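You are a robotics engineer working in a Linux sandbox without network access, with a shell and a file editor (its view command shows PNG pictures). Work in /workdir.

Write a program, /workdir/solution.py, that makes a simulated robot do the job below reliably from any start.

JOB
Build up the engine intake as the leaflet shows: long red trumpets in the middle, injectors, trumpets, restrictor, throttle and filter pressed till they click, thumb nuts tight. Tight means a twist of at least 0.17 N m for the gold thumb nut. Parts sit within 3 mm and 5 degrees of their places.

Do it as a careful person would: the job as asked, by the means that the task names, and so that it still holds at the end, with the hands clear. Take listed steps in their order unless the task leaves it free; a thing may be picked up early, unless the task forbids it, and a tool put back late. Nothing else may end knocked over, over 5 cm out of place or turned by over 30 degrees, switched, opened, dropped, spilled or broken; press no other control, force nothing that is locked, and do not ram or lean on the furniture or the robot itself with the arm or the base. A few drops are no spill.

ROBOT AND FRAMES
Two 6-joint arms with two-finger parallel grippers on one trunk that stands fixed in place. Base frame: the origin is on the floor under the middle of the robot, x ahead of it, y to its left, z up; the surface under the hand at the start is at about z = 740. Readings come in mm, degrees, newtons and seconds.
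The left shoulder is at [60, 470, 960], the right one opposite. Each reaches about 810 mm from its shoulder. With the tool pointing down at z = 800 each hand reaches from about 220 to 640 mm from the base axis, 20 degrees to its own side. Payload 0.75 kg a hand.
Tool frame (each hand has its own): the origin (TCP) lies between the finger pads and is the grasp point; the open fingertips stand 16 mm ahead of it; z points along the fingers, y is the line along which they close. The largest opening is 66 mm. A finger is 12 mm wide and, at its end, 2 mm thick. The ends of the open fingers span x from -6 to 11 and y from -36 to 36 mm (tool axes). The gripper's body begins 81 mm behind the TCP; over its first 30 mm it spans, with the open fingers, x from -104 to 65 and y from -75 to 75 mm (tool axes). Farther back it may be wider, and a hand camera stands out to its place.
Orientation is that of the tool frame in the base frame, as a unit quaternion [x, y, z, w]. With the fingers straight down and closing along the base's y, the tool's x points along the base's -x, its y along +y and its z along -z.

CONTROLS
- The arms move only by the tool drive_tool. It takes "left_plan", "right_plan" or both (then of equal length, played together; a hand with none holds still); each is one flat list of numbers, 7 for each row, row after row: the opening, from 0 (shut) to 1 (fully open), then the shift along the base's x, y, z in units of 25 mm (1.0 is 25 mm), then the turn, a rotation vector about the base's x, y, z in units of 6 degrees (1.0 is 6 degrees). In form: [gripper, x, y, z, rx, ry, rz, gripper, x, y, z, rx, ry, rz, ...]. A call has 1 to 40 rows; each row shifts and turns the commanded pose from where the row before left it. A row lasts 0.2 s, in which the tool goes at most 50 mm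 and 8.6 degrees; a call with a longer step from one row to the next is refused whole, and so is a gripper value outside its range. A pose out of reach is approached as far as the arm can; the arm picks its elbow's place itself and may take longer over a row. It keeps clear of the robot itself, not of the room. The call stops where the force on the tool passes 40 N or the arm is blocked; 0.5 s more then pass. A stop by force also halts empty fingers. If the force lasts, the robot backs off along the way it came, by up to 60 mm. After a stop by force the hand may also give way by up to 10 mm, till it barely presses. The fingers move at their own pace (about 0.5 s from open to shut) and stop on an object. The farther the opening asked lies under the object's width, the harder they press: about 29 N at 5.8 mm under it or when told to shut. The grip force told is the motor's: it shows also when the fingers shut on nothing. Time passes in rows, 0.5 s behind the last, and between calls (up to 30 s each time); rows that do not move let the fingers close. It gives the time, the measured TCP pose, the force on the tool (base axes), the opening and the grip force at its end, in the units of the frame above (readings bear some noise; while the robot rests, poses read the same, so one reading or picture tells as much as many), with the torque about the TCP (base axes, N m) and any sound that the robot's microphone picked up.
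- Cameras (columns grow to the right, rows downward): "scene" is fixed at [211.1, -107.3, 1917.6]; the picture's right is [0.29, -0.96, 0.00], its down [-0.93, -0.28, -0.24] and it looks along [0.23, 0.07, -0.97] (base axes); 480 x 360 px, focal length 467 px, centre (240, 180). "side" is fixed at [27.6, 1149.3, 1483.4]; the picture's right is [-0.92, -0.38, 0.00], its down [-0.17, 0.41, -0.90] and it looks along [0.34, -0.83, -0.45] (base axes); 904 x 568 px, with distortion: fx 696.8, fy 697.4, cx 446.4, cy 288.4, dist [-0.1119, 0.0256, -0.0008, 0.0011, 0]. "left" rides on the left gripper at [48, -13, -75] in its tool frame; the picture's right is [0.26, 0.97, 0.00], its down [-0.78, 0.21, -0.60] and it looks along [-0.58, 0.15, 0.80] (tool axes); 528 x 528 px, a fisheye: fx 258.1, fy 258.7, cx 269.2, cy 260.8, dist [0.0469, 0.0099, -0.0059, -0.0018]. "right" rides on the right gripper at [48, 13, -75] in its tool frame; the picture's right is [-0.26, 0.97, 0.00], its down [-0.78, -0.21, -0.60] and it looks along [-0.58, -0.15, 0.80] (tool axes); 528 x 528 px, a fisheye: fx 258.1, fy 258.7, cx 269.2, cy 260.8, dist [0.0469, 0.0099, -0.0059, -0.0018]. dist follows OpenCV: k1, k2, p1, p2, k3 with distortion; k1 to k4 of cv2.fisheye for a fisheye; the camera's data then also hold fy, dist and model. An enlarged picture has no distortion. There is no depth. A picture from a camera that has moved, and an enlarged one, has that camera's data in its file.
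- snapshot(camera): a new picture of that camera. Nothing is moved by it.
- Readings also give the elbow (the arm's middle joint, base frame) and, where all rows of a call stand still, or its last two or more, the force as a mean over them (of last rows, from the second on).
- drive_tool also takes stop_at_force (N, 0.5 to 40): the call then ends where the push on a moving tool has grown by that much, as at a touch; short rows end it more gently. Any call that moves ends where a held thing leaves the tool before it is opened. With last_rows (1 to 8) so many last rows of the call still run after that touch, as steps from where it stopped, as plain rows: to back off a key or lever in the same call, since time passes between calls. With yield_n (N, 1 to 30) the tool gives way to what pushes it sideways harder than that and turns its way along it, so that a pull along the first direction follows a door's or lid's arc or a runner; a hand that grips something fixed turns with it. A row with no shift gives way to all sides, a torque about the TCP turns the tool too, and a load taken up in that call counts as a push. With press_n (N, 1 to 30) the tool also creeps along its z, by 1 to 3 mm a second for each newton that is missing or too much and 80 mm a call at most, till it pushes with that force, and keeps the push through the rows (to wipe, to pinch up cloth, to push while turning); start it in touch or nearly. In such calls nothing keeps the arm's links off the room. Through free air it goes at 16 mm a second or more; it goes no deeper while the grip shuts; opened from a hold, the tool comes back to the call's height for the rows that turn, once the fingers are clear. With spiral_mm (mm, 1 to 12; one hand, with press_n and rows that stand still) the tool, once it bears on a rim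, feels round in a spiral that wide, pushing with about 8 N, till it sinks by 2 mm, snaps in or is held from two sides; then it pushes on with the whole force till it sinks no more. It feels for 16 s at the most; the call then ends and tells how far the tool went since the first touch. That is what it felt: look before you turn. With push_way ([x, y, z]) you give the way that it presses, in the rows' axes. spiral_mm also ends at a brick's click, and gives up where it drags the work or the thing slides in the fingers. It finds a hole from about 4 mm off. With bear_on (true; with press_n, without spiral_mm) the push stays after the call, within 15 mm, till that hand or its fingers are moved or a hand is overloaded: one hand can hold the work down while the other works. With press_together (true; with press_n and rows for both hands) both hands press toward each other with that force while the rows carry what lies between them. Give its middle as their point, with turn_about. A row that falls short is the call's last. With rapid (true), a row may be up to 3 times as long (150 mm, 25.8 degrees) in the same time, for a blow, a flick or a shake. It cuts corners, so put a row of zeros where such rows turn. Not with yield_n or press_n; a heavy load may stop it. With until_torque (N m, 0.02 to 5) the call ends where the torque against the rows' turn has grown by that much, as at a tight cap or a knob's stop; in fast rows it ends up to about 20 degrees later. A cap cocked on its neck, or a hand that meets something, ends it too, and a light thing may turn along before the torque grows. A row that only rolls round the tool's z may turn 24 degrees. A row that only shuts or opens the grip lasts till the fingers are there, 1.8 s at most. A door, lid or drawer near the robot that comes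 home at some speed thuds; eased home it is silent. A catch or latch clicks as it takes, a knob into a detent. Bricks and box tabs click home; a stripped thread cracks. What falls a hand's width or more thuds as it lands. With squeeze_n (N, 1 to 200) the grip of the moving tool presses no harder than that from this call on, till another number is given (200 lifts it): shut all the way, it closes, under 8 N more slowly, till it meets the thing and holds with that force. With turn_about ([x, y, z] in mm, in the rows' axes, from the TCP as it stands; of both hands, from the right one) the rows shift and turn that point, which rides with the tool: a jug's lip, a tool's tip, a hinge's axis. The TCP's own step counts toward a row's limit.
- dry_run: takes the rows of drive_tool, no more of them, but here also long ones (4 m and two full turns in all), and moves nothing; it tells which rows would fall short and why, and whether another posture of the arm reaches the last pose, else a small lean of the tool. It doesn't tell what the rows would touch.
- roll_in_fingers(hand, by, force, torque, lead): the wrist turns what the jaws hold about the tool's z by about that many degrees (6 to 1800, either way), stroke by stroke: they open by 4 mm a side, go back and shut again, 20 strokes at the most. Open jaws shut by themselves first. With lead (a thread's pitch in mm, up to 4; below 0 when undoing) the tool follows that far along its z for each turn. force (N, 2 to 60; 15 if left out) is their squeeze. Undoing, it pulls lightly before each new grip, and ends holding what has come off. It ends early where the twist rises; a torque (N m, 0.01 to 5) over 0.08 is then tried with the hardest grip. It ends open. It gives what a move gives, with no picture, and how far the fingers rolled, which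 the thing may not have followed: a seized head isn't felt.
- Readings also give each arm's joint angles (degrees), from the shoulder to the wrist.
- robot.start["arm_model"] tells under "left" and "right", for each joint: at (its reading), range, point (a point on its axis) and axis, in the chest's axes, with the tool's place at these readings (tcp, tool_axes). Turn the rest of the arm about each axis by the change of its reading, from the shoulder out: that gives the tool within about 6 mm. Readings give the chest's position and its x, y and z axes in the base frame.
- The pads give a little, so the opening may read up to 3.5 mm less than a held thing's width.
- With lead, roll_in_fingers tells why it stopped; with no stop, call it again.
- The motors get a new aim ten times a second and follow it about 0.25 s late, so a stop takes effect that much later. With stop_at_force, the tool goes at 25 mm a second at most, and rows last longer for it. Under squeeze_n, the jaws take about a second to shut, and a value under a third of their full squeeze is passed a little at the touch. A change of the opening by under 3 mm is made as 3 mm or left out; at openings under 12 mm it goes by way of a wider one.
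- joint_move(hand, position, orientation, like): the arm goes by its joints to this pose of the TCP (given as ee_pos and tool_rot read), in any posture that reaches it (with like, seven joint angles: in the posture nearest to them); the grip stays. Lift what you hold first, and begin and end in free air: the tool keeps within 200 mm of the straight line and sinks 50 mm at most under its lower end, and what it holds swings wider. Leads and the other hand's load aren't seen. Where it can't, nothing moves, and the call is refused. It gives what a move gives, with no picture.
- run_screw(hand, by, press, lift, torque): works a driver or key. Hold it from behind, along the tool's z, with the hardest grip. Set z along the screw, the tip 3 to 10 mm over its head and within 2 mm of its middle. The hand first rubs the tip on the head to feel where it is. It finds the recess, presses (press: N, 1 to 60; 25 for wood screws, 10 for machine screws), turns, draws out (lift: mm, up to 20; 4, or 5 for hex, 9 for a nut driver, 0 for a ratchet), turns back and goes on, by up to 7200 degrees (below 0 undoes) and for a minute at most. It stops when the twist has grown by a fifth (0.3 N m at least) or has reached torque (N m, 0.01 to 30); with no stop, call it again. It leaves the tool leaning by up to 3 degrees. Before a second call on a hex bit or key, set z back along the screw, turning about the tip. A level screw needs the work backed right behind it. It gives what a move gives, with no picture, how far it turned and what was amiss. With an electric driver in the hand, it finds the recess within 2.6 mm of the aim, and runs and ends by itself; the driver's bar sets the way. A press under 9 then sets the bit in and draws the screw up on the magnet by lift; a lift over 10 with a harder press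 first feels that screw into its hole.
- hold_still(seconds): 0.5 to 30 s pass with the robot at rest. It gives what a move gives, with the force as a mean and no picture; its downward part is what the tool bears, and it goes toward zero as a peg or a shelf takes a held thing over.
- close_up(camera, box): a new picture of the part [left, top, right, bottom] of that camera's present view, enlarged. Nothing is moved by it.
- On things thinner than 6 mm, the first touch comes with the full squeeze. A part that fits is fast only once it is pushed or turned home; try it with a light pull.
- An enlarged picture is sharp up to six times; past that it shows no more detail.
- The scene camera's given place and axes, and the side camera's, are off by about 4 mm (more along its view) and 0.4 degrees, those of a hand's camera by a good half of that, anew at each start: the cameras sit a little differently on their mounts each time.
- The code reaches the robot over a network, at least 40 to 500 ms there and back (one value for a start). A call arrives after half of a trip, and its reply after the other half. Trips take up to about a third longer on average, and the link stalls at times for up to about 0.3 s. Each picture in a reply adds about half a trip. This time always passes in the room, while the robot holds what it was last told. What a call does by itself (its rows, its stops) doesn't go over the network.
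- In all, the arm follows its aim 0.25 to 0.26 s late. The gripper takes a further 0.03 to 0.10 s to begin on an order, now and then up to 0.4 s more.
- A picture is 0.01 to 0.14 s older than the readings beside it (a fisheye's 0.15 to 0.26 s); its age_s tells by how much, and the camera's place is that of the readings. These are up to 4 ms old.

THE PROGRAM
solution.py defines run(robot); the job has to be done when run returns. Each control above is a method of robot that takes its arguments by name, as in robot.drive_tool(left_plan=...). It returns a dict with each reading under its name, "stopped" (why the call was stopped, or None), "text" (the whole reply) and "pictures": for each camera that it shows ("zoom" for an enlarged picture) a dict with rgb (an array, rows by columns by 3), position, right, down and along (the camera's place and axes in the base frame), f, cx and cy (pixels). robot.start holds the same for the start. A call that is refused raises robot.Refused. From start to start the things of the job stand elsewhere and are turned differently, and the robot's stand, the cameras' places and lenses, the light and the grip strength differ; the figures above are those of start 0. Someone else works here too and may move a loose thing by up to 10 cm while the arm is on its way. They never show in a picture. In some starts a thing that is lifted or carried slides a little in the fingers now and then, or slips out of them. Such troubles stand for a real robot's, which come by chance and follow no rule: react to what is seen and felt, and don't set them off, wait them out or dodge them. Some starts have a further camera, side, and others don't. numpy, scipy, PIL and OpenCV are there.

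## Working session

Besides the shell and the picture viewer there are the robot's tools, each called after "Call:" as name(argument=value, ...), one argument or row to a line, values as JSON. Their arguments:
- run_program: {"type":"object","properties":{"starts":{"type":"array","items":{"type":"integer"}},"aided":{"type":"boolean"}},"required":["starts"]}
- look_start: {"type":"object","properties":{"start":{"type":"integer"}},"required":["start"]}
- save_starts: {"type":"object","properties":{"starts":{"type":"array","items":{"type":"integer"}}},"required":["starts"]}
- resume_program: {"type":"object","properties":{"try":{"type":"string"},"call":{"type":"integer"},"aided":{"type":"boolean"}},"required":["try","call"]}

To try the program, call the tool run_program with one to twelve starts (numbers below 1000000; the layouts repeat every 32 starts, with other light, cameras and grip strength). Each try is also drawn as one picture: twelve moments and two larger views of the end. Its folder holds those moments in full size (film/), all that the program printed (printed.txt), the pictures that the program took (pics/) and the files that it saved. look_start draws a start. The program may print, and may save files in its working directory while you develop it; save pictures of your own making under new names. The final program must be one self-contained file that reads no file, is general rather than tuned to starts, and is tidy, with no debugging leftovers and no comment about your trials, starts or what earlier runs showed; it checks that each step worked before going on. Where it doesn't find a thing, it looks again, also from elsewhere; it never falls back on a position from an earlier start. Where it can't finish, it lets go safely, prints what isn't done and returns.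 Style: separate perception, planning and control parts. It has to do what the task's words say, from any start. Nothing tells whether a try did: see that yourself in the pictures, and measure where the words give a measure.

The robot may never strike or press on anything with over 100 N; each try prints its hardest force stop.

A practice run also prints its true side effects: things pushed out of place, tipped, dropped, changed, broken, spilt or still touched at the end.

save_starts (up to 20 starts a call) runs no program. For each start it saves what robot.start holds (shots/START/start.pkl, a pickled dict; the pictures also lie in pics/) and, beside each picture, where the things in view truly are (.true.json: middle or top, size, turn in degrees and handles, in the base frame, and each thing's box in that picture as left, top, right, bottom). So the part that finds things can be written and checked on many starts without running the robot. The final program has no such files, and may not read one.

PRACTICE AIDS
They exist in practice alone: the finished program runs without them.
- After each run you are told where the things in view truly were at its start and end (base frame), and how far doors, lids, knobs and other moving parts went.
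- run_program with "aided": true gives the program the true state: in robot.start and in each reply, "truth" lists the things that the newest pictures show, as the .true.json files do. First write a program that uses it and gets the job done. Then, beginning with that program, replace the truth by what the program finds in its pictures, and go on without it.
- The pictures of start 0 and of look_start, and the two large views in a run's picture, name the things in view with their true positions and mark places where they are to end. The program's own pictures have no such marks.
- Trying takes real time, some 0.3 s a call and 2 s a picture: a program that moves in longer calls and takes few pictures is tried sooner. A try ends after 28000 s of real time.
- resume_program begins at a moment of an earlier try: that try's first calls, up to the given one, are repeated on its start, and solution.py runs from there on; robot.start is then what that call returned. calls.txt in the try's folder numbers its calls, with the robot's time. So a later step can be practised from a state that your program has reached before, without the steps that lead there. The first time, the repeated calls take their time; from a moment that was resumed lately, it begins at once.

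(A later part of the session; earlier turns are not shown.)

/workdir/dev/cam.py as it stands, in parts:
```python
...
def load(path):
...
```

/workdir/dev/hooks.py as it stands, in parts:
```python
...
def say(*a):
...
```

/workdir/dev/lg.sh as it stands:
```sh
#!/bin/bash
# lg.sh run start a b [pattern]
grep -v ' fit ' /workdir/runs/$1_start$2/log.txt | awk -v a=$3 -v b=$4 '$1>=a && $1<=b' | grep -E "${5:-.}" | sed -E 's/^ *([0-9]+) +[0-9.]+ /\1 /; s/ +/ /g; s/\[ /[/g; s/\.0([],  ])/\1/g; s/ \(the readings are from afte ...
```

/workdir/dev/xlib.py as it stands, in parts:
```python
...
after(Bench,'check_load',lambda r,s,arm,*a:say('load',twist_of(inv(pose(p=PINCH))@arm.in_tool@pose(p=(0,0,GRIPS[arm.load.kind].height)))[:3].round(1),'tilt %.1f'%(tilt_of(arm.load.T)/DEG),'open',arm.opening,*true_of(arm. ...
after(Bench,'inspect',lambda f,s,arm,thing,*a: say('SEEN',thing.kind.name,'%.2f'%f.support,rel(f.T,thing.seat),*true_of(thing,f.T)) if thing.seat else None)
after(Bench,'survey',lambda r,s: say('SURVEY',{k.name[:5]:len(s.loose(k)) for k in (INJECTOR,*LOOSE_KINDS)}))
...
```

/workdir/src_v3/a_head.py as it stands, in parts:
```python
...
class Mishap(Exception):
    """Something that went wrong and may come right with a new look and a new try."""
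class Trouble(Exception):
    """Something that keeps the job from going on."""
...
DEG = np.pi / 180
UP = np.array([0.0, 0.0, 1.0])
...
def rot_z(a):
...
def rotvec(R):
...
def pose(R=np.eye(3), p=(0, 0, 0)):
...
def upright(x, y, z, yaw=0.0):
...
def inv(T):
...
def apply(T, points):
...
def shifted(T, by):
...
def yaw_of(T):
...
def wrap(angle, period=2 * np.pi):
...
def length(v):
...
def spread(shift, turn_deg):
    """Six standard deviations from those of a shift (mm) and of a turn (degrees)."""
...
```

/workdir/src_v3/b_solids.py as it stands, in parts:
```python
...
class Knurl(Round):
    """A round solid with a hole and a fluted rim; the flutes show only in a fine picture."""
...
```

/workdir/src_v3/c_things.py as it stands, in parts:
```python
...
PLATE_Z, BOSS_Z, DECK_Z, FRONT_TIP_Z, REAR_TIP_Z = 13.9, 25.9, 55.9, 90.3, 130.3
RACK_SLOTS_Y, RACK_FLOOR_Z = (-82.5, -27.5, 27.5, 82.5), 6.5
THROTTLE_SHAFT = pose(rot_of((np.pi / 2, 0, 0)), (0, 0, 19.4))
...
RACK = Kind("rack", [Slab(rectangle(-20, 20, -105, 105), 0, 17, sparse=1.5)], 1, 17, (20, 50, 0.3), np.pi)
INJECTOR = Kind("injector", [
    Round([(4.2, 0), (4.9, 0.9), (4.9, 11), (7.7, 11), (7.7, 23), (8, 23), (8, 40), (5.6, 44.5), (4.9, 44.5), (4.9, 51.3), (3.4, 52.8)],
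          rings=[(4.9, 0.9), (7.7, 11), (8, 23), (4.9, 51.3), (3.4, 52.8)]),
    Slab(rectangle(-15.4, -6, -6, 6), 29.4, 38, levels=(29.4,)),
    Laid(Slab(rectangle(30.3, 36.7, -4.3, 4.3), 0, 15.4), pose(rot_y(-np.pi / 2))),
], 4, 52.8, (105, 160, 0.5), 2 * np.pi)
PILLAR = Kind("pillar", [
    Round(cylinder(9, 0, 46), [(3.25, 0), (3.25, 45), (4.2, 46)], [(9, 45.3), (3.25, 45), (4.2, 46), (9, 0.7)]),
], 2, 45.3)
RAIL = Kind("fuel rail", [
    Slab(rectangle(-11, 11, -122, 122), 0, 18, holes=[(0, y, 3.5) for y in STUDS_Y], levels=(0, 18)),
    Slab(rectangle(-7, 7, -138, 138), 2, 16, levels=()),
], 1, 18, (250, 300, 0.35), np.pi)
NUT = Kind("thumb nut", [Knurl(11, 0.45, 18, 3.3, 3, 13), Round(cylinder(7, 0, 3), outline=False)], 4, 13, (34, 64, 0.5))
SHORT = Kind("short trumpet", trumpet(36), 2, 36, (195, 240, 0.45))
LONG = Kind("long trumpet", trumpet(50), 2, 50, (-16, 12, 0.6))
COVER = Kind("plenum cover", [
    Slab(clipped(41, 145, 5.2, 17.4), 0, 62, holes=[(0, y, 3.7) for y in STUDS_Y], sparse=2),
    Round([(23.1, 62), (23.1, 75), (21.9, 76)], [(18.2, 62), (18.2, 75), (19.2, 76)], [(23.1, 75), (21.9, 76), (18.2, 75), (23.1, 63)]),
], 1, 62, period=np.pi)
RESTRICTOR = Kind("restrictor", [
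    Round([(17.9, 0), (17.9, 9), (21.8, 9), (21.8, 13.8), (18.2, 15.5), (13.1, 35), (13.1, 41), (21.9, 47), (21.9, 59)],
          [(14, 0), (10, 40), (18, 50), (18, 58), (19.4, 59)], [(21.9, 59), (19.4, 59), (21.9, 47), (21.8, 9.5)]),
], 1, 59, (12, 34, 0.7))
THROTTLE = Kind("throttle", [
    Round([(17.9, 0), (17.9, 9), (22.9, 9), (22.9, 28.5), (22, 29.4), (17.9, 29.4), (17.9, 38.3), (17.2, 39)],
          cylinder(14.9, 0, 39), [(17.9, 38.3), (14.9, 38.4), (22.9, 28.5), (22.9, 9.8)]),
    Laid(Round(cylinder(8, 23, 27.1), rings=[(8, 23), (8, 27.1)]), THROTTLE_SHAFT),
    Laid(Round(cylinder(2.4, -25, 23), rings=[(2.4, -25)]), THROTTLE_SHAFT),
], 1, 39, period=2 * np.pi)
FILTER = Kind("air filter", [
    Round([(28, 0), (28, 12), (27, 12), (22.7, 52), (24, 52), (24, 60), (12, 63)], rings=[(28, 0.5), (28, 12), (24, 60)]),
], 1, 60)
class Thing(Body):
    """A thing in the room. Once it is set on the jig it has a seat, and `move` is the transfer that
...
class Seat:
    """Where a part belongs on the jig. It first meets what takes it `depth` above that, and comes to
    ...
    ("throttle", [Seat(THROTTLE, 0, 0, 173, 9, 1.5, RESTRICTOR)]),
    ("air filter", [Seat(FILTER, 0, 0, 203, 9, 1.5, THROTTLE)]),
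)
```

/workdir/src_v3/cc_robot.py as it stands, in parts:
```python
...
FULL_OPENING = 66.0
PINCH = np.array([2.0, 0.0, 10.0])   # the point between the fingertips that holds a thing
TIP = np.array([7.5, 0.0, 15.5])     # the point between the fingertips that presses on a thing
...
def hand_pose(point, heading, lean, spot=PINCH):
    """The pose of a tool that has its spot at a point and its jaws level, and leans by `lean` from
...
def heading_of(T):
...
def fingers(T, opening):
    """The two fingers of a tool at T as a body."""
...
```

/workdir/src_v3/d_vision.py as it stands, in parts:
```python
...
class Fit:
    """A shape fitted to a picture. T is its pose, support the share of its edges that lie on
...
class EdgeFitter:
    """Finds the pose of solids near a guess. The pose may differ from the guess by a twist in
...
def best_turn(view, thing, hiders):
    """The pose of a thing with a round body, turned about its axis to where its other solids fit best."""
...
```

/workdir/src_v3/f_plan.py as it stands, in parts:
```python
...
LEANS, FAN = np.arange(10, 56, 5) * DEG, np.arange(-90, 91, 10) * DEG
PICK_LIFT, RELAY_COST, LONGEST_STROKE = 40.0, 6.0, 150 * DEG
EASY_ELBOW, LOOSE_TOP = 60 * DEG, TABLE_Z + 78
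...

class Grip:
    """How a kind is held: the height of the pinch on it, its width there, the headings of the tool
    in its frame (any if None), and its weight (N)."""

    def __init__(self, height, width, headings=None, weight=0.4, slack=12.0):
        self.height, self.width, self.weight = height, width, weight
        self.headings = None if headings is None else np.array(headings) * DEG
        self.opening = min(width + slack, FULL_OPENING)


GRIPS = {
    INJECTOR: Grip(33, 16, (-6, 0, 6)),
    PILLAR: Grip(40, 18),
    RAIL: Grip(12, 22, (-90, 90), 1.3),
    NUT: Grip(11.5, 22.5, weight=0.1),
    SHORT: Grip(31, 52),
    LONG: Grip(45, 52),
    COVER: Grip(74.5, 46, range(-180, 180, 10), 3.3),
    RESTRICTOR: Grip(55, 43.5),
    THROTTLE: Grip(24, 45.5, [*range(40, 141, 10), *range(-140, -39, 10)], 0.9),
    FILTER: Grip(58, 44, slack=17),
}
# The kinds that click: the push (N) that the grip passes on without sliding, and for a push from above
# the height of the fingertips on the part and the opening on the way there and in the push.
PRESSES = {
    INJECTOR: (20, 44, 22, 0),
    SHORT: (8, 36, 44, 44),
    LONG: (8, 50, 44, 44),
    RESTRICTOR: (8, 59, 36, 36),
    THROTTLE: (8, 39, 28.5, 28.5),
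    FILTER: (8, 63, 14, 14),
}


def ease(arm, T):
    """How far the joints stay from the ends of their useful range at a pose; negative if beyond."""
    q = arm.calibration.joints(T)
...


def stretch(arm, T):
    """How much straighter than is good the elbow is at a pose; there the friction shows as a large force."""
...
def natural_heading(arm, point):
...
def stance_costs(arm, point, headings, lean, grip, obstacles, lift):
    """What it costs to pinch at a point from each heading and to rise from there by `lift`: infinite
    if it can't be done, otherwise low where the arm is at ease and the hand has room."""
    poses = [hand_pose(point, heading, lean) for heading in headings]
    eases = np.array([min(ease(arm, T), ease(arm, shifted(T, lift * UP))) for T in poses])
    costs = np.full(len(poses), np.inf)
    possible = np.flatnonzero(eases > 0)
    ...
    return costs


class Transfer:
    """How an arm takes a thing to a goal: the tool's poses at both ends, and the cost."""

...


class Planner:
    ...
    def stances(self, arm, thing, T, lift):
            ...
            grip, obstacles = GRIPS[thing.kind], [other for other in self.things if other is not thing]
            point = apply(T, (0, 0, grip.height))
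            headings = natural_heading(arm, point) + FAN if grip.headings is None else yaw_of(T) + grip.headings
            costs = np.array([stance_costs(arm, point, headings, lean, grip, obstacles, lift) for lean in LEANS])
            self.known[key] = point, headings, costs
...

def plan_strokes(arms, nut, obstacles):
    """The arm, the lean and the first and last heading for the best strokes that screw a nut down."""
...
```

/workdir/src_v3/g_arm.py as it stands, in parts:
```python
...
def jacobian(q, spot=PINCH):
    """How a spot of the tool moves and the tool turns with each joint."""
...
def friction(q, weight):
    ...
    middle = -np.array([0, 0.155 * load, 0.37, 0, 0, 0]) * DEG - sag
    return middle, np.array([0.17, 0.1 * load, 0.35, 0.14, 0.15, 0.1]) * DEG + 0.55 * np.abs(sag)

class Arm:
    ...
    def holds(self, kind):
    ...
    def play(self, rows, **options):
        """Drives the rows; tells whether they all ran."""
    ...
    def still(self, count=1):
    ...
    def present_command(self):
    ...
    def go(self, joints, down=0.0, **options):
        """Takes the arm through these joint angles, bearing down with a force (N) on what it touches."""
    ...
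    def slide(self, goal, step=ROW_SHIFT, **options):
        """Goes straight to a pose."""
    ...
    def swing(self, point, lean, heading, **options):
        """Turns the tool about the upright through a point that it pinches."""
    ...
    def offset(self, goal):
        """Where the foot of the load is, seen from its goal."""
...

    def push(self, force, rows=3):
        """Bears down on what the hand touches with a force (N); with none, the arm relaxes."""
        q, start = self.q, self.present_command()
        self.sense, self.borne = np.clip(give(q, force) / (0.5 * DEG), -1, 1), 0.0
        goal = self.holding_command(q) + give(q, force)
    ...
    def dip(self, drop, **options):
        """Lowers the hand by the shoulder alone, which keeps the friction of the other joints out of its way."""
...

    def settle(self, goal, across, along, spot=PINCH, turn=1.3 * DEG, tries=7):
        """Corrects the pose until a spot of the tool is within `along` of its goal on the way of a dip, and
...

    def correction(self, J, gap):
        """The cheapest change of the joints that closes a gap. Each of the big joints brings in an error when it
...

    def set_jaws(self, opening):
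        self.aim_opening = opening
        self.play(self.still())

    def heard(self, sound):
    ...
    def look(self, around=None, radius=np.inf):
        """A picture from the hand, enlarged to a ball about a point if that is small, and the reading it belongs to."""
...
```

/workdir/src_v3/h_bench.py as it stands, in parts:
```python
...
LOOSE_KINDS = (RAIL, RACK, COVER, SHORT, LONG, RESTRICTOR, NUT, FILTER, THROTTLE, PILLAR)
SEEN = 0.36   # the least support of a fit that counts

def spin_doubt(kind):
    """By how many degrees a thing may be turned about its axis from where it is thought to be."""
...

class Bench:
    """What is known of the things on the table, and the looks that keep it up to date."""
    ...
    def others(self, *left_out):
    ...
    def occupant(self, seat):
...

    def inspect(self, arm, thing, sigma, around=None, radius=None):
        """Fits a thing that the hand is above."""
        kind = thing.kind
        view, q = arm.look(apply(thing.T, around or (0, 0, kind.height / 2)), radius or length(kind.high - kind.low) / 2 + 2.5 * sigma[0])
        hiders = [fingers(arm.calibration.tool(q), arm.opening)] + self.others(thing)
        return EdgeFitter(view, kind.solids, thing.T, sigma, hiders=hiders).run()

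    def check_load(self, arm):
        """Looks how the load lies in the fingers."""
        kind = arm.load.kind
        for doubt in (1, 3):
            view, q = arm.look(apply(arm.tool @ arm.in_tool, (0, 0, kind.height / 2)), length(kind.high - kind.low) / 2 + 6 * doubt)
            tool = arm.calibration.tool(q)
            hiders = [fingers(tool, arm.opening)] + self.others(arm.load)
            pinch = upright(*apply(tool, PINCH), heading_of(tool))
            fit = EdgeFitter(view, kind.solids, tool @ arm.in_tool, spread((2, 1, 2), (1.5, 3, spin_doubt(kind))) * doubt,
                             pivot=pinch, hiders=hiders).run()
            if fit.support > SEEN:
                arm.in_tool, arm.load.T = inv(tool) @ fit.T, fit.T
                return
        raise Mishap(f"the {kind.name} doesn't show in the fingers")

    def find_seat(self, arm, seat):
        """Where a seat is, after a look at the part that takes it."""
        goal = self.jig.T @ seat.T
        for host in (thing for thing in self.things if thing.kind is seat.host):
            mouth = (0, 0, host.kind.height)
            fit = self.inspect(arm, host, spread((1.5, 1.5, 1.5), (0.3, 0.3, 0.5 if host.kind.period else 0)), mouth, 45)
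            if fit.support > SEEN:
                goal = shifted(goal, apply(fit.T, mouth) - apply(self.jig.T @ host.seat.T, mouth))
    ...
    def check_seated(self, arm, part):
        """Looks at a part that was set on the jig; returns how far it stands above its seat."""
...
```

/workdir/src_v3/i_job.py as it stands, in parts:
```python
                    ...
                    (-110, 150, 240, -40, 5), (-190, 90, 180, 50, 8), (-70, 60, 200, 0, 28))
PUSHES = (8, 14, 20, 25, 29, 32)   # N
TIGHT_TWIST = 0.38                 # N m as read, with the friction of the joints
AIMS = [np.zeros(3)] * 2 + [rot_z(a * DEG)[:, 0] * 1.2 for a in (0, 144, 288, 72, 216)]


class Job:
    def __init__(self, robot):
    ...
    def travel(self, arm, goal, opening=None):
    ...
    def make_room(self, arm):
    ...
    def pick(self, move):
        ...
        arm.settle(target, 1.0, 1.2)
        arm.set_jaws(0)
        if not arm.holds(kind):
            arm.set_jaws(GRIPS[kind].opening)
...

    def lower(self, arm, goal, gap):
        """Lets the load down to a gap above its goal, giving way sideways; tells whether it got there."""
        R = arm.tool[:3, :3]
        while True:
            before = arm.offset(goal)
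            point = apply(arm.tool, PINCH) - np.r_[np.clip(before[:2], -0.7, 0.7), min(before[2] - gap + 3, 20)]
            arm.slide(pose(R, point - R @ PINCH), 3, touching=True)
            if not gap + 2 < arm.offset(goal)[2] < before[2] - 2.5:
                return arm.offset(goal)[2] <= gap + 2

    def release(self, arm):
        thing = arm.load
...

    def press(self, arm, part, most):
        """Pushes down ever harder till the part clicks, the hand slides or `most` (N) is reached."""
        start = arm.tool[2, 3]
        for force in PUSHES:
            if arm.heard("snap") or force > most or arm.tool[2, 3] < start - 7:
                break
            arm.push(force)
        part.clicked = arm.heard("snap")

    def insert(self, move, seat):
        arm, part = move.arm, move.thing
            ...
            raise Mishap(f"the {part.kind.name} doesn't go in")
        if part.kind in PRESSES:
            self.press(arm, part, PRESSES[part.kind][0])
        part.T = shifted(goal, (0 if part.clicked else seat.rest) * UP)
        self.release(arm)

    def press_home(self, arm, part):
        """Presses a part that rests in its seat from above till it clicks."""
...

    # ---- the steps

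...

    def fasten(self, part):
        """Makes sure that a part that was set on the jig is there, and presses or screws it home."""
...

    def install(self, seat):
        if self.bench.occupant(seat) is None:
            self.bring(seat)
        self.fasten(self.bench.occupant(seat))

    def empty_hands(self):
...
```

```bash
cd /workdir; dev/lg.sh 025 0 860 885 'low|push|load|AIM|SEEN' | cut -c1-135; echo; dev/lg.sh 025 5 825 850 'low|push|load|AIM|SEEN' | cut -c1-135; echo; dev/lg.sh 025 2 155 210 'low|push|load|AIM|SEEN|hover' | cut -c1-135; echo;  dev/lg.sh 025 1 44 62 'low|push|load|AIM|SEEN|hover' | cut -c1-135
```

```text
868 AIM True off [1. -1.9 4.1 0.9 -1.3 -0. ] F [-11. -10. 2.] open 49.0
869 low True off [1.8 -0.8 1.2 0.6 -1.5 -0. ] F [-12. -12. 4.] open 48.0
870 push 5 off [1.2 0.1 -0.7 0.4 -1.5 -0. ] F [4. 4. 7.] open 47.7
871 load [-0.2 1.7 -5.9] tilt 5.9 open 47.7 T [554, -2] z[787, 843] yaw -128 tilt 6
875 load [-0.2 1.6 -6. ] tilt 0.6 open 47.7 T [552, 0] z[807, 858] yaw -127 tilt 1
879 AIM True off [-1.4 0.4 2.9 0.5 -0. -0. ] F [-4. -4. 1.] open 47.7
880 low True off [0.6 1.4 2.3 0.1 -0.4 -0. ] F [-1. -0. 5.] open 47.7
881 push 5 off [-0.4 1.1 1.1 0.3 -0.4 -0. ] F [-8. -9. 8.] open 47.4
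882 load [-0.6 1.6 -7.1] tilt 0.2 open 47.4 T [555, 0] z[789, 839] yaw -125 tilt 0
883 push 8 off [-1.5 0.3 1.7 0.2 -0. -0. ] F [-8. -6. 10.] open 47.1

825 load [0.2 0.9 0.2] tilt 0.6 open 49.3 T [557, -25] z[807, 857] yaw -51 tilt 1
835 AIM True off [-0.9 -0.7 3.6 0.1 0.9 0. ] F [2. 2. 3.] open 49.3
836 low False off [2.3 3. 3.7 -0.6 0.3 0. ] F [1. 0. 6.] open 49.3
837 push 5 off [1.7 2.7 2.2 -0.4 0.1 0. ] F [7. 6. 11.] open 49.0
838 load [0.3 0.9 -0.2] tilt 4.3 open 49 T [556, -19] z[787, 842] yaw -51 tilt 4
842 load [0.3 0.9 -0. ] tilt 0.7 open 49 T [554, -19] z[808, 859] yaw -51 tilt 1
846 push 4 off [-1. -0.3 2.6 0.4 0.3 0. ] F [7. 6. 6.] open 49.0
846 AIM True off [-1. -0.3 2.6 0.4 0.3 0. ] F [7. 6. 6.] open 49.0
847 low True off [0.4 1.3 3. 0.4 0.2 0. ] F [-12. -10. 4.] open 49.0
848 push 5 off [-0.3 0.7 2.5 0.5 0.4 0. ] F [-6. -5. 10.] open 49.0
849 load [0.3 0.9 -0.3] tilt 0.3 open 49 T [555, -20] z[789, 839] yaw -52 tilt 0
850 push 8 off [-0.4 0.2 2.2 0.3 0.3 0. ] F [-2. -1. 13.] open 49.0

158 load [1.9 -0.7 -0.7] tilt 0.7 open 16 T [625, 223] z[786, 832] yaw -81 tilt 0
160 load [2. -0.8 -1.1] tilt 0.6 open 16 T [475, -60] z[846, 892] yaw -100 tilt 0
163 hover off [0.8 -1.1 84.3 -0.1 1. -0. ] F [16. -16. -4.] open 16.0
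164 AIM True off [-0.6 2.1 70.8 1.1 0.1 -0. ] F [-5. 5. 1.] open 16.0
167 low False off [1. -1.3 46.8 0.9 0.9 -0. ] F [-19. 24. 18.] open 15.7
168 push 5 off [0.1 0.7 41.3 1.1 0.3 -0. ] F [-6. 5. 2.] open 15.7
169 load [2.6 -1.1 -3.2] tilt 1.1 open 15.7 T [477, -55] z[796, 843] yaw -94 tilt 2
173 load [2.8 -1.2 -3.7] tilt 1.4 open 15.7 T [478, -56] z[846, 892] yaw -94 tilt 0
177 hover off [0.6 -0.7 82.2 -0.1 -0.2 -0. ] F [-12. 13. -0.] open 15.7
179 push 4 off [0.4 -1.6 76.5 0.2 -0.3 -0. ] F [2. -1. 7.] open 15.7
179 AIM False off [0.4 -1.6 76.5 0.2 -0.3 -0. ] F [2. -1. 7.] open 15.7
183 load [2.9 -1.1 -3.7] tilt 0.6 open 15.7 T [479, -57] z[847, 893] yaw -94 tilt 1
191 hover off [1.9 -0.9 81.5 -0.2 0.2 -0. ] F [-13. 13. 0.] open 15.7
193 push 4 off [2.2 -1.3 76.5 -0.2 0.2 -0. ] F [-8. 8. 5.] open 15.7
193 AIM False off [2.2 -1.3 76.5 -0.2 0.2 -0. ] F [-8. 8. 5.] open 15.7
197 load [2.8 -1.1 -3.6] tilt 0.4 open 15.7 T [476, -58] z[845, 892] yaw -94 tilt 1
199 hover off [-0.4 -0.4 82.1 -0.2 0.6 -0. ] F [-3. 4. 2.] open 15.7
200 AIM True off [-0.3 2.4 71.1 0.4 -0.2 -0. ] F [-4. 5. 2.] open 15.7
204 low True off [-0.4 2.4 0.6 0.3 -0.3 -0. ] F [2. -2. 5.] open 15.7
205 push 5 off [-0.5 2.6 0.6 0.2 -0.3 -0. ] F [10. -11. 7.] open 15.7
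206 load [2.7 -1. -3. ] tilt 1.2 open 15.7 T [477, -55] z[754, 800] yaw -95 tilt 1
210 SEEN pillar 0.68 [-0.3 0.1 0.8 -0.2 0.3 0. ] T [476, -55] z[754, 800] yaw -95 tilt 0

48 load [6.8 0.8 8.9] tilt 5.5 open 14.9 T [343, -32] z[779, 834] yaw -96 tilt 4
50 load [6.8 0.8 9. ] tilt 0.1 open 14.9 T [425, -92] z[777, 830] yaw -89 tilt 1
53 hover off [1. 1.3 15.3 -0.5 0.1 -0.6] F [-4. -8. 3.] open 14.9
54 AIM True off [-0.9 -0.7 6.9 -0. 0.9 -0.3] F [-2. -5. 4.] open 14.9
55 low True off [2.9 1.2 2.3 -0.3 0.6 -0.3] F [-7. -12. 7.] open 14.9
56 push 5 off [3.3 1.6 2.1 -0.6 0.5 -0.1] F [-2. -0. 11.] open 14.9
57 load [7.1 0.8 9.1] tilt 5.2 open 14.9 T [425, -89] z[755, 811] yaw -90 tilt 7
61 load [7.1 0.7 9. ] tilt 1.2 open 14.9 T [425, -89] z[781, 835] yaw -89 tilt 0
```

```bash
cd /workdir; cat > dev/nut.py <<'E'
import sys,re
run,s,a,b=sys.argv[1:5]; last=None
for l in open(f'/workdir/runs/{run}_start{s}/log.txt'):
    w=l.split()
    if len(w)<3 or not w[0].isdigit() or not int(a)<=int(w[0])<=int(b): continue
    if w[2]=='STROKES': print(' '.join(w[2:]))
    if w[2]=='SEEN':
        v=[float(x) for x in l.split('[')[1].split(']')[0].split()]; t=re.search(r'yaw (\S+)',l); ty=float(t[1]) if t else 0
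        if last: print('-> z%.1f d%+.0f (true %+.0f)'%(v[2],(v[5]-last[0]+10)%20-10,(ty-last[1]+180)%360-180))
        last=(v[5],ty)
    if w[2]=='stroke': print(w[0],w[3][0],' '.join('%s/%s'%(m[0],m[1]) for m in re.findall(r'\[\S+ (\S+) z\S+ o([\d.]+)',l)),end=' ')
E
python dev/nut.py 025 0 1560 1887 | head -40; python dev/nut.py 025 6 1230 1434 | head -30
```

```text
1565 F 0.9/20.5 0.5/20.5 0.5/20.5 1574 F 0.9/20.5 0.7/20.5 1.1/20.5 -> z1.6 d+0 (true -91)
1583 F 1.0/20.8 0.7/20.5 0.5/20.5 -> z1.4 d+0 (true -89)
1592 F 1.0/20.8 0.5/20.5 0.2/20.5 -> z1.1 d+0 (true -91)
1603 F 0.9/20.8 0.8/20.5 0.8/20.5 -> z0.8 d+0 (true -89)
1611 T 1.0/21.1 1.4/20.5 -> z0.8 d+0 (true -12)
1623 F 2.0/22.0 1.4/20.5 1.6/21.7 -> z0.6 d+0 (true -5)
1634 F 2.1/22.0 0.9/20.5 2.0/21.7 -> z0.6 d+0 (true -1)
1644 F 1.2/21.7 0.8/20.5 0.4/21.7 -> z0.7 d+0 (true -1)
1654 F 1.4/21.7 1.2/20.5 1.2/21.7 -> z0.8 d+0 (true -1)
1663 T 0.7/21.7 0.4/20.5 1.9/20.8 -> z1.0 d+0 (true +0)
1673 F 1.7/21.7 1.8/20.5 1.3/21.7 -> z0.8 d+0 (true -1)
1682 F 1.3/21.7 1.1/20.5 0.4/22.0 -> z0.7 d+0 (true -1)
1693 F 2.5/21.7 2.0/20.5 2.3/21.7 -> z0.9 d+0 (true +0)
1702 F 0.8/21.7 0.4/20.5 0.2/22.0 -> z0.9 d+0 (true -1)
1713 F 0.6/21.7 1.4/20.5 0.2/22.0 -> z0.6 d+0 (true -1)
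1723 F 0.6/21.4 0.6/20.5 0.4/22.0 -> z0.6 d+0 (true -1)
1730 T 0.9/20.8 -> z0.8 d+0 (true +0)
1740 F 1.2/21.4 0.7/20.8 0.3/22.0 -> z0.6 d+0 (true -1)
1750 F 2.4/21.4 1.5/20.8 1.8/21.7 -> z0.9 d+0 (true -1)
1759 F 0.8/21.4 1.5/20.8 1.2/21.7 -> z1.0 d+0 (true +0)
1768 F 1.0/21.1 0.7/21.1 0.5/21.7 -> z0.8 d+0 (true -1)
1777 T 1.3/21.1 1.2/21.1 1.4/21.7 -> z0.9 d+0 (true -1)
1786 F 0.7/21.1 0.3/21.1 0.6/21.7 -> z0.7 d+0 (true +0)
1795 T 1.1/20.8 -> z1.1 d+0 (true -1)
1805 T 1.9/20.5 -> z0.8 d+0 (true +0)
1817 F 1.1/21.1 0.6/21.1 0.7/21.7 -> z0.8 d+0 (true +0)
1827 F 1.5/21.1 2.1/21.4 1.7/21.7 -> z0.9 d+0 (true -1)
1836 F 1.0/20.8 0.5/21.4 0.1/21.7 -> z0.9 d+0 (true -1)
1845 F 0.9/20.8 0.6/21.4 0.2/21.7 -> z0.7 d+0 (true +0)
1860 F 0.9/20.8 0.6/21.4 0.7/21.7 -> z0.9 d+0 (true -1)
1870 F 0.8/20.8 0.3/21.4 0.2/21.4 -> z0.8 d+0 (true -1)
1877 T 1.2/20.8 1234 F 0.7/20.5 0.5/20.5 0.7/20.5 1245 F 1.2/20.5 1.6/20.5 1.6/20.5 -> z1.9 d+0 (true -89)
1255 F 1.3/20.5 1.6/20.5 1.7/20.5 -> z1.2 d+0 (true -91)
1264 F 1.1/20.5 1.5/20.5 1.4/20.5 -> z0.7 d+0 (true -89)
1277 F 0.5/20.5 0.9/20.5 1.0/20.5 -> z0.7 d+0 (true -90)
1285 T 0.9/20.5 -> z0.8 d+0 (true -21)
1293 T 1.5/21.1 -> z0.8 d+0 (true -4)
1302 F 1.4/21.1 1.3/21.1 1.9/21.7 -> z0.9 d+0 (true -2)
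1313 F 1.2/20.8 0.8/21.4 0.3/21.7 -> z0.6 d+0 (true -2)
1322 T 2.3/20.5 -> z0.5 d+0 (true +0)
1332 F 0.7/20.5 1.0/21.4 2.3/21.7 -> z0.6 d+0 (true -2)
1342 F 2.8/20.5 1.3/21.7 1.9/21.4 -> z0.5 d+0 (true -1)
1351 F 1.4/20.5 1.0/21.7 3.5/21.1 -> z1.1 d+0 (true -2)
1360 T 0.5/20.5 0.1/21.7 0.6/20.8 -> z0.9 d+0 (true -1)
1370 F 1.3/20.5 0.8/21.7 1.7/21.1 -> z0.4 d+0 (true -1)
1378 T 0.8/20.5 1.6/20.5 -> z0.9 d+0 (true +0)
1388 F 0.1/20.5 1.0/21.7 1.2/21.1 -> z0.7 d+0 (true -1)
1397 T 1.9/20.5 1.3/21.7 3.2/20.8 -> z0.9 d+0 (true -1)
1406 F 1.6/20.5 1.8/21.7 3.4/20.5 -> z0.8 d+0 (true -1)
1415 T 1.2/20.8 1.5/21.7 2.4/20.8 -> z0.9 d+0 (true +0)
1423 T 1.0/20.8 1.6/20.8 -> z0.8 d+0 (true -1)
1433 T 1.4/20.8 2.1/20.5 
```

```bash
cd /workdir; cat > dev/nut2.py <<'E'
from vis import *
import re
res=[]
for run in sorted(glob.glob('/workdir/runs/%s_start*'%sys.argv[1])):
    last=None; line=''; sign=''
    for l in open(run+'/log.txt'):
        w=l.split()
        if len(w)<3 or not w[0].isdigit(): continue
        if w[2]=='STROKES':
            print(line); v=[float(x) for x in l.split('[')[1].split(']')[0].split()]; line='%s %s l%d s%d:'%(run[-2:],w[0],v[0],v[1]-v[2]); last=None
        if w[2]=='stroke':
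            m=np.array(re.findall(r'\[\S+ (\S+) z\S+ o([\d.]+)',l),float).reshape(-1,2)
            sign=('o' if len(m) and np.ptp(m[:,1])>0.55 else '')+('w' if len(m) and m[:,0].max()>5 else '')+('S' if 'STOP' in l else '')
        if w[2]=='SEEN' and w[3]=='thumb' and line:
            f=glob.glob(run+'/fits/%04d_*nut.pkl'%int(w[0]))[0]; y=yaw_of(pickle.load(open(f,'rb'))['fit'])/DEG
            t=re.search(r'yaw (\S+)',l); ty=float(t[1]) if t else 0; z=float(l.split('[')[1].split()[2])
            if last and z<3.2: line+=' %s%+.0f|%.0f'%(sign,wrap(y-last[0],20),-wrap(ty-last[1],360))
            last=(y,ty)
    print(line)
E
cd dev; python nut2.py 025 | grep . | cut -c1-260
```

```text
t0 280 l0 s150: -8|148 +7|153 +9|151 +9|150 +4|156 S+4|36 S-1|1
t0 508 l30 s120: o+9|131 -2|122 -2|122 +0|120 +8|132 o+5|134 -7|127 o+1|79 oS-0|1 ow-1|1 o-1|1 ow-1|1 S-0|-0
t0 1063 l35 s110: +9|112 +7|113 -10|110 +5|115 +9|111 S-8|48 o-7|7 o-3|3 o-2|2 S-0|-0 -1|1
t0 1369 l45 s80: o+9|91 -10|90 o+10|90 +10|91 -10|90 -10|89 +10|91 -10|89 +9|91 -9|89 oS+8|12 o-4|5 o-1|1 o-1|1 o-1|1 oS-1|-0 o-1|1 o-1|1 o-1|-0 o-1|1 o-1|1 o-1|1 S-0|-0 o-1|1 o-1|1 o-1|-0 o-1|1 o-1|1 o-1|-0 S-0|1 S-0|-0 o-1|-0 o-1|1 o-0|1 o-1|-0 o-1|1 o-1|1 -
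t0 1889 l45 s80: o-1|1 S-0|-0 oS-1|1 o-1|-0 o-1|1 o-1|1 o-0|-0 o-0|1 o-0|-0 o-1|1 o-0|-0 o-0|1 S-0|-0
t1 290 l0 s150: o+5|135 o+5|135 -9|149 -4|164 S+5|36 S-5|5 S-0|-0 S-0|-0 S+0|-0
t1 570 l0 s150: o+4|136 -10|149 -2|163 o+3|137 o+5|135 o-7|126 S-5|6 S-2|1
t1 1017 l40 s120: -1|121 +6|114 +6|133 +5|136 +4|135 +6|134 w+9|111 o-6|6 ow+0|1 ow-1|-0 ow-2|2
t1 1292 l25 s120: +6|114 o+7|133 -4|124 +1|119 -0|120 o+9|131 -6|126 +0|120 S+5|75 S-3|3
t2 283 l25 s130: +5|135 +5|135 +4|135 +5|135 +5|135 +4|136 o-5|125 w-1|1 S-0|-0
t2 632 l20 s140: +5|135 +5|134 +5|135 +5|135 +6|134 +8|132 S-8|8 ow-1|1 o-3|4 S-0|-0 S-0|-0
t3 269 l10 s150: o+5|135 o+5|135 o+6|134 -7|147 oS+9|111 S-2|2
t3 491 l0 s150: -8|148 +6|154 -8|148 o+5|136 -9|149 o+4|116 S-5|5 S-1|1
t3 919 l40 s110: +9|111 +8|112 -9|110 +3|116 +7|113 +8|112 oS+3|57 o-5|5 o-1|1 o-1|1 oS-1|1 ow-1|1
t3 1228 l35 s130: +4|136 +6|134 +4|136 +6|134 +5|135 +5|135 S+9|51 o-2|2 -1|1 o-2|2 oS-1|1 ow-1|2 o-2|1 S-0|1 oS-0|-0
t5 256 l30 s130: +3|137 +5|135 +5|134 +6|135 +4|135 +4|136 +8|132 ow+9|11 ow-1|1
t5 510 l15 s145: +5|134 +6|134 +4|136 +5|135 +5|135 +5|135 +5|135 S+5|95 oS-4|4
t5 975 l45 s90: -9|90 +10|90 +9|90 -10|90 -10|90 -10|90 -10|90 +10|90 +10|90 -9|90 S-5|24 S-1|1
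t5 1252 l40 s100: -10|90 -9|89 +9|90 -9|90 +9|90 +9|91 -10|90 o+9|90 -10|91 -8|87 ow+1|20 o-2|2 S-1|1 wS-0|-0
t6 356 l25 s130: +4|136 +5|135 +5|135 +5|135 +6|134 +5|135 -10|130 wS-0|-0 S-0|-0
t6 589 l15 s150: +3|157 -7|147 -9|149 +9|151 -10|150 o+5|135 ow+8|72 S-9|9
t6 1036 l45 s85: +10|90 +10|91 -8|89 +9|90 +10|90 +10|91 -9|89 +8|91 -9|89 +10|90 S-1|21 -3|4 o-3|2 o-2|2 S-1|-0 o-2|2 o-1|1 o-2|2 oS-1|1 o-1|1 S-0|-0 o-1|1 o-1|1 o-1|1 o-1|-0 S-0|1
t6 1459 l40 s95: +10|90 +10|90 o-9|90 o-9|88 +9|91 +9|91 +10|89 -10|90 -10|90 o+8|52 S-1|1
```

```bash
cd /workdir; python - <<'E'
import re
def sub(f,a,b,n=1):
    s=open('src/'+f).read(); assert s.count(a)>=1,(f,a); open('src/'+f,'w').write(s.replace(a,b) if n==0 else s.replace(a,b,n))
def block(f,start,end,new):
    s=open('src/'+f).read(); i=s.index(start); j=s.index(end,i) if end else len(s); open('src/'+f,'w').write(s[:i]+new+s[j:])
# things
sub('c_things.py','Knurl(11, 0.45','Knurl(11.1, 0.45')
sub('c_things.py','Seat(FILTER, 0, 0, 203, 9, 1.5, THROTTLE)','Seat(FILTER, 0, 0, 204.5, 7.5, 1.0, THROTTLE)')
# planning
sub('f_plan.py','PICK_LIFT, RELAY_COST, LONGEST_STROKE = 40.0, 6.0, 150 * DEG','PICK_LIFT, RELAY_COST = 40.0, 6.0')
block('f_plan.py','class Grip:','def ease(','''class Grip:
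    """How a kind is held: the height on it of a spot of the tool, its width there, the headings of the
    tool in its frame (any if None), its weight, the squeeze and the push that the grip passes on (N)."""

    def __init__(self, height, width, headings=None, weight=0.4, squeeze=200, push=0, slack=12.0, spot=PINCH):
        self.height, self.width, self.spot = height, width, spot
        self.weight, self.squeeze, self.push = weight, squeeze, push
        self.headings = None if headings is None else np.array(headings) * DEG
        self.opening = min(width + slack, FULL_OPENING)


ALL_ROUND = range(-180, 180, 10)
GRIPS = {
    INJECTOR: Grip(33, 16, (-6, 0, 6), push=20),
    PILLAR: Grip(40, 18),
    RAIL: Grip(12, 22, (-90, 90), 1.3),
    NUT: Grip(11.5, 22.5, weight=0.1),
    SHORT: Grip(31, 52, push=8),
    LONG: Grip(45, 52, push=8),
    COVER: Grip(74.5, 46, ALL_ROUND, 3.3),
    RESTRICTOR: Grip(55, 43.5, push=8),
    THROTTLE: Grip(38.4, 35.8, ALL_ROUND, 0.9, push=29, slack=7.5),
    FILTER: Grip(58, 48, squeeze=14),
}
# How the fingertips bear on the kinds that click: on a rim, or shut round a neck and on its shoulder.
PRESSES = {
    INJECTOR: Grip(44, 10, (-6, 0, 6), spot=TIP),
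    SHORT: Grip(36, 44, slack=0, spot=TIP),
    LONG: Grip(50, 44, slack=0, spot=TIP),
    RESTRICTOR: Grip(59, 39, slack=0, spot=TIP),
    THROTTLE: Grip(30.9, 35.8, slack=7.5, spot=TIP),
    FILTER: Grip(63, 14, slack=0, spot=TIP),
}


''')
sub('f_plan.py','poses = [hand_pose(point, heading, lean) for heading in headings]\n    eases','poses = [hand_pose(point, heading, lean, grip.spot) for heading in headings]\n    eases')
sub('f_plan.py','''class Transfer:''','''def headings_for(arm, grip, T):
    return natural_heading(arm, T[:3, 3]) + FAN if grip.headings is None else yaw_of(T) + grip.headings


class Transfer:''')
sub('f_plan.py','''            point = apply(T, (0, 0, grip.height))
            headings = natural_heading(arm, point) + FAN if grip.headings is None else yaw_of(T) + grip.headings
''','''            point, headings = apply(T, (0, 0, grip.height)), headings_for(arm, grip, T)
''')
block('f_plan.py','def plan_strokes(',None,'''def plan_press(arms, part, obstacles, tried):
    """The arm, the heading and the lean for a press on a part, unlike those that were tried."""
    grip, options = PRESSES[part.kind], []
    for arm, lean in itertools.product(arms, LEANS):
        headings = headings_for(arm, grip, part.T)
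        costs = stance_costs(arm, apply(part.T, (0, 0, grip.height)), headings, lean, grip, obstacles, PICK_LIFT)
        for other, heading, slant in tried:
            costs += 2 * (other is arm) * np.exp(-(wrap(headings - heading) ** 2 + (lean - slant) ** 2) / (12 * DEG) ** 2)
        options.append((costs.min() + 2 * (arm is not part.move.arm), arm, headings[costs.argmin()], lean))
    cost, *stance = min(options, key=lambda option: option[0])
    if np.isinf(cost):
        raise Trouble(f"no hand can press on the {part.kind.name}")
    return stance


def plan_strokes(arms, nut, obstacles):
    """The arm, the lean and the first and last heading for the best strokes that screw a nut down. A stroke
    spans an odd number of half flutes, so that a nut that has followed it looks changed."""
    grip, options = GRIPS[NUT], []
    point = apply(nut, (0, 0, grip.height))
    for arm, lean in itertools.product(arms, np.arange(0, 56, 5) * DEG):
        headings = natural_heading(arm, point) + np.arange(90, -91, -5) * DEG
        free = np.isfinite(stance_costs(arm, point, headings, lean, grip, obstacles, 14))
        strains = np.array([stretch(arm, hand_pose(point, heading, lean)) for heading in headings])
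        for strain in np.arange(0, 21, 4) * DEG:
            for a, b in np.flatnonzero(np.diff(np.r_[0, free & (strains <= strain), 0])).reshape(-1, 2):
                for span in np.arange(1.5, min((headings[a] - headings[b - 1]) / FLUTE + 0.01, 7)) * FLUTE:
                    merit = np.log(span) - lean / (80 * DEG) - (strain / (16 * DEG)) ** 2
                    options.append((merit, arm, lean, (headings[a] + headings[b - 1]) / 2, span))
    if not options:
        raise Trouble("no hand can get at the nut")
    _, arm, lean, middle, span = max(options, key=lambda option: option[0])
    return arm, lean, middle + span / 2, middle - span / 2
''')
sub('c_things.py','RACK_SLOTS_Y, RACK','FLUTE = 20 * DEG\nRACK_SLOTS_Y, RACK')
# arm
sub('g_arm.py','0.35, 0.14, 0.15, 0.1])','0.35, 0.03, 0.03, 0.03])')
sub('g_arm.py','''    def push(self, force, rows=3):
        """Bears down on what the hand touches with a force (N); with none, the arm relaxes."""
        q, start = self.q, self.present_command()
''','''    def push(self, force, touch=None, rows=3):
        """Bears down with a force (N) on what the hand touches, or met at the joint angles `touch`; with no
        force, the arm relaxes."""
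        q, start = self.q if touch is None else touch, self.present_command()
''')
block('g_arm.py','    def settle(','    def correction(','''    def gap_to(self, goal, across, along, spot, turn):
        """The gap between the tool and a goal, and how the joints close it. Its units are `along` for a spot of
        the tool on the way of a dip, `across` beside that way, and `turn` for the tool's turn."""
        J, tool = jacobian(self.q + self.calibration.numbers[:6], spot), self.tool
        scale = np.diag(1 / np.r_[across, across, along, np.full(3, turn)])
        scale[:2, 2] = -J[:2, 1] / J[2, 1] / across
        return scale @ J, scale @ np.r_[apply(goal, spot) - apply(tool, spot), rotvec(goal[:3, :3] @ tool[:3, :3].T)]

    def settle(self, goal, across, along, spot=PINCH, turn=1.3 * DEG, tries=7):
        """Corrects the pose till the gap to a goal is within its units; a small gap is partly chance."""
        for _ in range(tries):
            J, gap = self.gap_to(goal, across, along, spot, turn)
            size = max(length(gap[:2]), abs(gap[2]), length(gap[3:]) / 1.5)
            if size < 1:
                return True
            self.go([self.q + self.correction(J, gap) * np.interp(size, (1, 4), (0.7, 1))])
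        return False

    def creep(self, goal, spot):
        """Goes slowly to a pose close by, in touch with something."""
        step = self.correction(*self.gap_to(goal, 0.6, 1.0, spot, 1.5 * DEG))
        rows = int(length(goal[:3, 3] - self.tool[:3, 3]) / 3) + 1
        return self.go([self.q + step * k / rows for k in range(1, rows + 1)], touching=True)

''')
sub('g_arm.py','''    def set_jaws(self, opening):
        self.aim_opening = opening
        self.play(self.still())''','''    def set_jaws(self, opening, squeeze=200):
        self.aim_opening = opening
        self.play(self.still(), squeeze_n=squeeze)''')
# bench
sub('h_bench.py','SEEN = 0.36   # the least support of a fit that counts','SEEN, SURE = 0.36, 0.5   # the support of a fit that counts, and of one that needs no second look')
sub('h_bench.py','''class Bench:''','''def best_fit(fit_near, guess):
    """Fits a thing near a guess; where that is poor, also near the outcome of a wider search."""
    fit = fit_near(guess, 1)
    return fit if fit.support > SURE else max(fit, fit_near(fit_near(guess, 3).T, 1), key=lambda found: found.support)


class Bench:''')
block('h_bench.py','    def inspect(','    def find_seat(','''    def inspect(self, arm, thing, sigma, around=None, radius=None):
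        """Fits a thing that the hand is above."""
        kind = thing.kind
        view, q = arm.look(apply(thing.T, around or (0, 0, kind.height / 2)), radius or length(kind.high - kind.low) / 2 + 2.5 * sigma[0])
        hiders = [fingers(arm.calibration.tool(q), arm.opening)] + self.others(thing)
        fit = EdgeFitter(view, kind.solids, thing.T, sigma, hiders=hiders).run()
        if kind is THROTTLE and fit.support < SURE:
            turned = EdgeFitter(view, kind.solids, best_turn(view, Thing(kind, fit.T), hiders), sigma, hiders=hiders).run()
            return max(fit, turned, key=lambda found: found.support)
        return fit

    def check_load(self, arm):
        """Looks how the load lies in the fingers."""
        kind = arm.load.kind

        def fit_near(guess, doubt):
            view, q = arm.look(apply(arm.tool @ guess, (0, 0, kind.height / 2)), length(kind.high - kind.low) / 2 + 6 * doubt)
            tool = arm.calibration.tool(q)
            hiders = [fingers(tool, arm.opening)] + self.others(arm.load)
            fit = EdgeFitter(view, kind.solids, tool @ guess, spread((2, 1, 2), (1.5, 3, spin_doubt(kind))) * doubt,
                             pivot=upright(*apply(tool, PINCH), heading_of(tool)), hiders=hiders).run()
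            return Fit(inv(tool) @ fit.T, fit.support)

        fit = best_fit(fit_near, arm.in_tool)
        if fit.support < SEEN:
            raise Mishap(f"the {kind.name} doesn't show in the fingers")
        arm.in_tool, arm.load.T = fit.T, arm.tool @ fit.T

''')
# job
block('i_job.py','PUSHES =','class Job','''PUSHES = (8, 14, 20, 25, 29, 32)   # N
AIMS = [rot_z(k * 137 * DEG)[:, 0] * miss for k, miss in enumerate((0, 0, 0.8, 0.8, 0.8, 0, 1.2, 1.2, 1.2, 1.2, 1.2))]


''')
sub('i_job.py','''        arm.set_jaws(0)
        if not arm.holds(kind):''','''        arm.set_jaws(0, GRIPS[kind].squeeze)
        if not arm.holds(kind):''')
block('i_job.py','    def lower(','    def release(','''    def lower(self, arm, goal, gap):
        """Lets the load down to a gap above its goal, giving way sideways; tells whether it got there."""
        R, foot = arm.tool[:3, :3], arm.in_tool[:3, 3]
        while True:
            before = arm.offset(goal)
            point = apply(arm.tool, foot) - np.r_[np.clip(before[:2], -0.7, 0.7), min(before[2] - gap + 3, 20)]
            arm.creep(pose(R, point - R @ foot), foot)
            if not gap + 2 < arm.offset(goal)[2] < before[2] - 2.5:
                return arm.offset(goal)[2] <= gap + 2

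''')
block('i_job.py','    def press(','    def insert(','''    def press(self, arm, part, most):
        """Pushes down ever harder till the part clicks, the hand slides or `most` (N) is reached."""
        touch, start = arm.q, arm.tool[2, 3]
        for force in PUSHES:
            if arm.heard("snap") or force > most or arm.tool[2, 3] < start - 7:
                break
            arm.push(force, touch)
        part.clicked = part.clicked or arm.heard("snap")

''')
sub('i_job.py','''        if part.kind in PRESSES:
            self.press(arm, part, PRESSES[part.kind][0])
''','''        self.press(arm, part, GRIPS[part.kind].push)
''')
block('i_job.py','    def press_home(','    # ---- the steps','''    def yaw_error(self, part):
        return wrap(yaw_of(part.T) - yaw_of(self.bench.jig.T)) if part.kind.period == 2 * np.pi else 0.0

    def is_home(self, part):
        return part.clicked and abs(self.yaw_error(part)) < 3 * DEG

    def bear_on(self, arm, part, heading, lean, most):
        """Presses on a part from above; one that is taken by its neck for this is turned true first."""
        grip = PRESSES[part.kind]
        point = apply(part.T, (0, 0, grip.height))
        start = arm.above(hand_pose(point, heading, lean, TIP), 5.5 if grip.opening == grip.width else 0)
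        arm.slide(shifted(start, 3 * UP), 8)
        arm.settle(start, 0.6, 1.5, TIP)
        arm.sounds = []
        if grip.opening == grip.width:
            arm.dip(apply(arm.tool, TIP)[2] - point[2] + 3, touching=True)
        else:
            arm.set_jaws(0)
            arm.swing(apply(arm.tool, PINCH), lean, heading_of(arm.tool) - self.yaw_error(part), touching=True)
        self.press(arm, part, 0 if part.clicked else most)
        arm.push(0)
        arm.set_jaws(grip.opening)
        arm.rise(PICK_LIFT)

    def press_home(self, part):
        """Presses a part that rests in its seat till it has clicked, each time from another stance."""
        grip, tried = PRESSES[part.kind], []
        for most in (25, 25, 32, 32, 32):
            arm, heading, lean = plan_press(self.arms, part, self.bench.others(part), tried)
            tried.append((arm, heading, lean))
            self.make_room(arm)
            self.travel(arm, hand_pose(apply(part.T, (0, 0, grip.height + 35)), heading, lean, TIP), grip.opening)
            self.bench.check_seated(arm, part)
            if not self.is_home(part):
                self.bear_on(arm, part, heading, lean, most)
                self.bench.check_seated(arm, part)
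            if self.is_home(part):
                return
        raise Mishap(f"the {part.kind.name} " + ("is turned askew" if part.clicked else "didn't click"))

    def stroke(self, arm, nut, lean, first, last):
        """Turns a nut by one stroke, which ends early if the fingers work their way off it; tells whether they had it."""
        point = apply(nut.T, (0, 0, 10.5))
        T = hand_pose(point, first, lean)
        if arm.tool[2, 3] > T[2, 3] + 8:
            arm.slide(shifted(T, 3 * UP), 8)
        arm.settle(T, 1.5, 1.2)
        arm.set_jaws(0)
        gripped, start = arm.holds(NUT), apply(arm.tool, PINCH)
        for heading in np.linspace(first, last, int(np.ceil((first - last) / (33 * DEG))) + 1)[1:]:
            if arm.holds(NUT) and length((apply(arm.tool, PINCH) - start)[:2]) < 5:
                gripped &= arm.swing(point - 0.3 * UP, lean, heading, down=3, touching=True)
        arm.push(0)
        arm.set_jaws(GRIPS[NUT].opening)
        arm.swing(point + 3 * UP, lean, first)
        return gripped

    def screw_down(self, nut):
        """Turns a nut till it is down and its flutes show that it withstands the hardest grip, which slides
        round it only at about twice the twist that is asked for."""
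        arm, lean, first, last = plan_strokes(self.arms, nut.T, self.bench.others(nut))
        self.make_room(arm)
        self.travel(arm, hand_pose(apply(nut.T, (0, 0, 35)), first, lean), GRIPS[NUT].opening)
        self.bench.check_seated(arm, nut)
        turns = [FLUTE] * 3
        for _ in range(int(12 * 2 * np.pi / (first - last))):
            before, gripped = yaw_of(nut.T), self.stroke(arm, nut, lean, first, last)
            rise, turn = self.bench.check_seated(arm, nut), abs(wrap(yaw_of(nut.T) - before, FLUTE))
            turns += [turn] if gripped or turn > 3 * DEG else []
            if sum(turns[-3:]) < 8 * DEG and rise < 3.5:
                arm.rise(PICK_LIFT)
                return
        raise Mishap("a nut didn't get tight")

''')
block('i_job.py','    def fasten(','    def install(','''    def look_at(self, part):
        """Makes sure that a part that was set on the jig is there."""
        arm, above = part.move.arm, shifted(part.move.place, PICK_LIFT * UP)
        if length(arm.tool[:3, 3] - above[:3, 3]) > 25:
            self.make_room(arm)
            self.travel(arm, above, GRIPS[part.kind].opening)
        self.bench.check_seated(arm, part)

''')
sub('i_job.py','''        self.fasten(self.bench.occupant(seat))
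''','''        part = self.bench.occupant(seat)
        self.look_at(part)
        if part.kind is NUT:
            self.screw_down(part)
        elif part.kind in PRESSES and not self.is_home(part):
            self.press_home(part)
''')
E
cat >> dev/xlib.py <<'E'
_pp=plan_press
def plan_press(*a):
    r=_pp(*a); say('PRESSPLAN',r[0].name,np.array(r[1:])/DEG); return r
E
sed -i "s/'%.2f'%f.support,rel(f.T,thing.seat),/'%.2f'%f.support,rel(f.T,thing.seat),'y%.1f'%(yaw_of(f.T)\/DEG),/" dev/xlib.py
./mk.sh x8; cat dev/p1.py | head -40
```

```text
from fl import *
class FakeArm:
    def __init__(s,name):
        s.name=name; sd=1 if name=='left' else -1; s.shoulder=np.array([60,470.*sd,960]); s.mount=pose(p=(48,-13*sd,-75)); s.calibration=Calibration(s.shoulder,s.mount)
arms=[FakeArm('left'),FakeArm('right')]
def layout(i):
    things=[Thing(KINDS[n.replace(' ','_')],T) for n,T in pickle.load(open(f'/workdir/tmp/lay{i}.pkl','rb'))]
    rack=next(t for t in things if t.kind is RACK)
    things+=[Thing(INJECTOR,rack.T@pose(p=(0,y,RACK_FLOOR_Z))) for y in RACK_SLOTS_Y]
    return things
if __name__=='__main__':
  for i in map(int,sys.argv[1:]):
    things=layout(i); jig=things[0]; table=Slab(rectangle(250,1000,-700,700),-1000,3000); out=[]; t0=time.time()
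    for name,seats in LEAFLET_STEPS:
        loose=[t for t in things if t.kind in [s.kind for s in seats] and t.seat is None]; my=np.mean([t.T[1,3] for t in loose])
        o=name[:4]+':'
        for seat in sorted(seats,key=lambda s:-abs((jig.T@s.T)[1,3]-my)):
            for k in range(3):
                m=Planner(arms,things,table).next_move([t for t in things if t.kind is seat.kind and t.seat is None],jig.T@seat.T,seat.depth+12)
                if m.arm is None: o+=' FAIL'; break
                m.thing.T=m.goal; done=m.goal[2,3]>TABLE_Z+5
                o+=' %s%d/%.0f%s'%(m.arm.name[0].upper(),round(lean_of(m.pick)/DEG),m.cost,'' if done else '>')
                if done: m.thing.seat=seat; break
        out.append(o)
    print(i,jig.T[:2,3].round(),' | '.join(out),'%.0fs'%(time.time()-t0))
```

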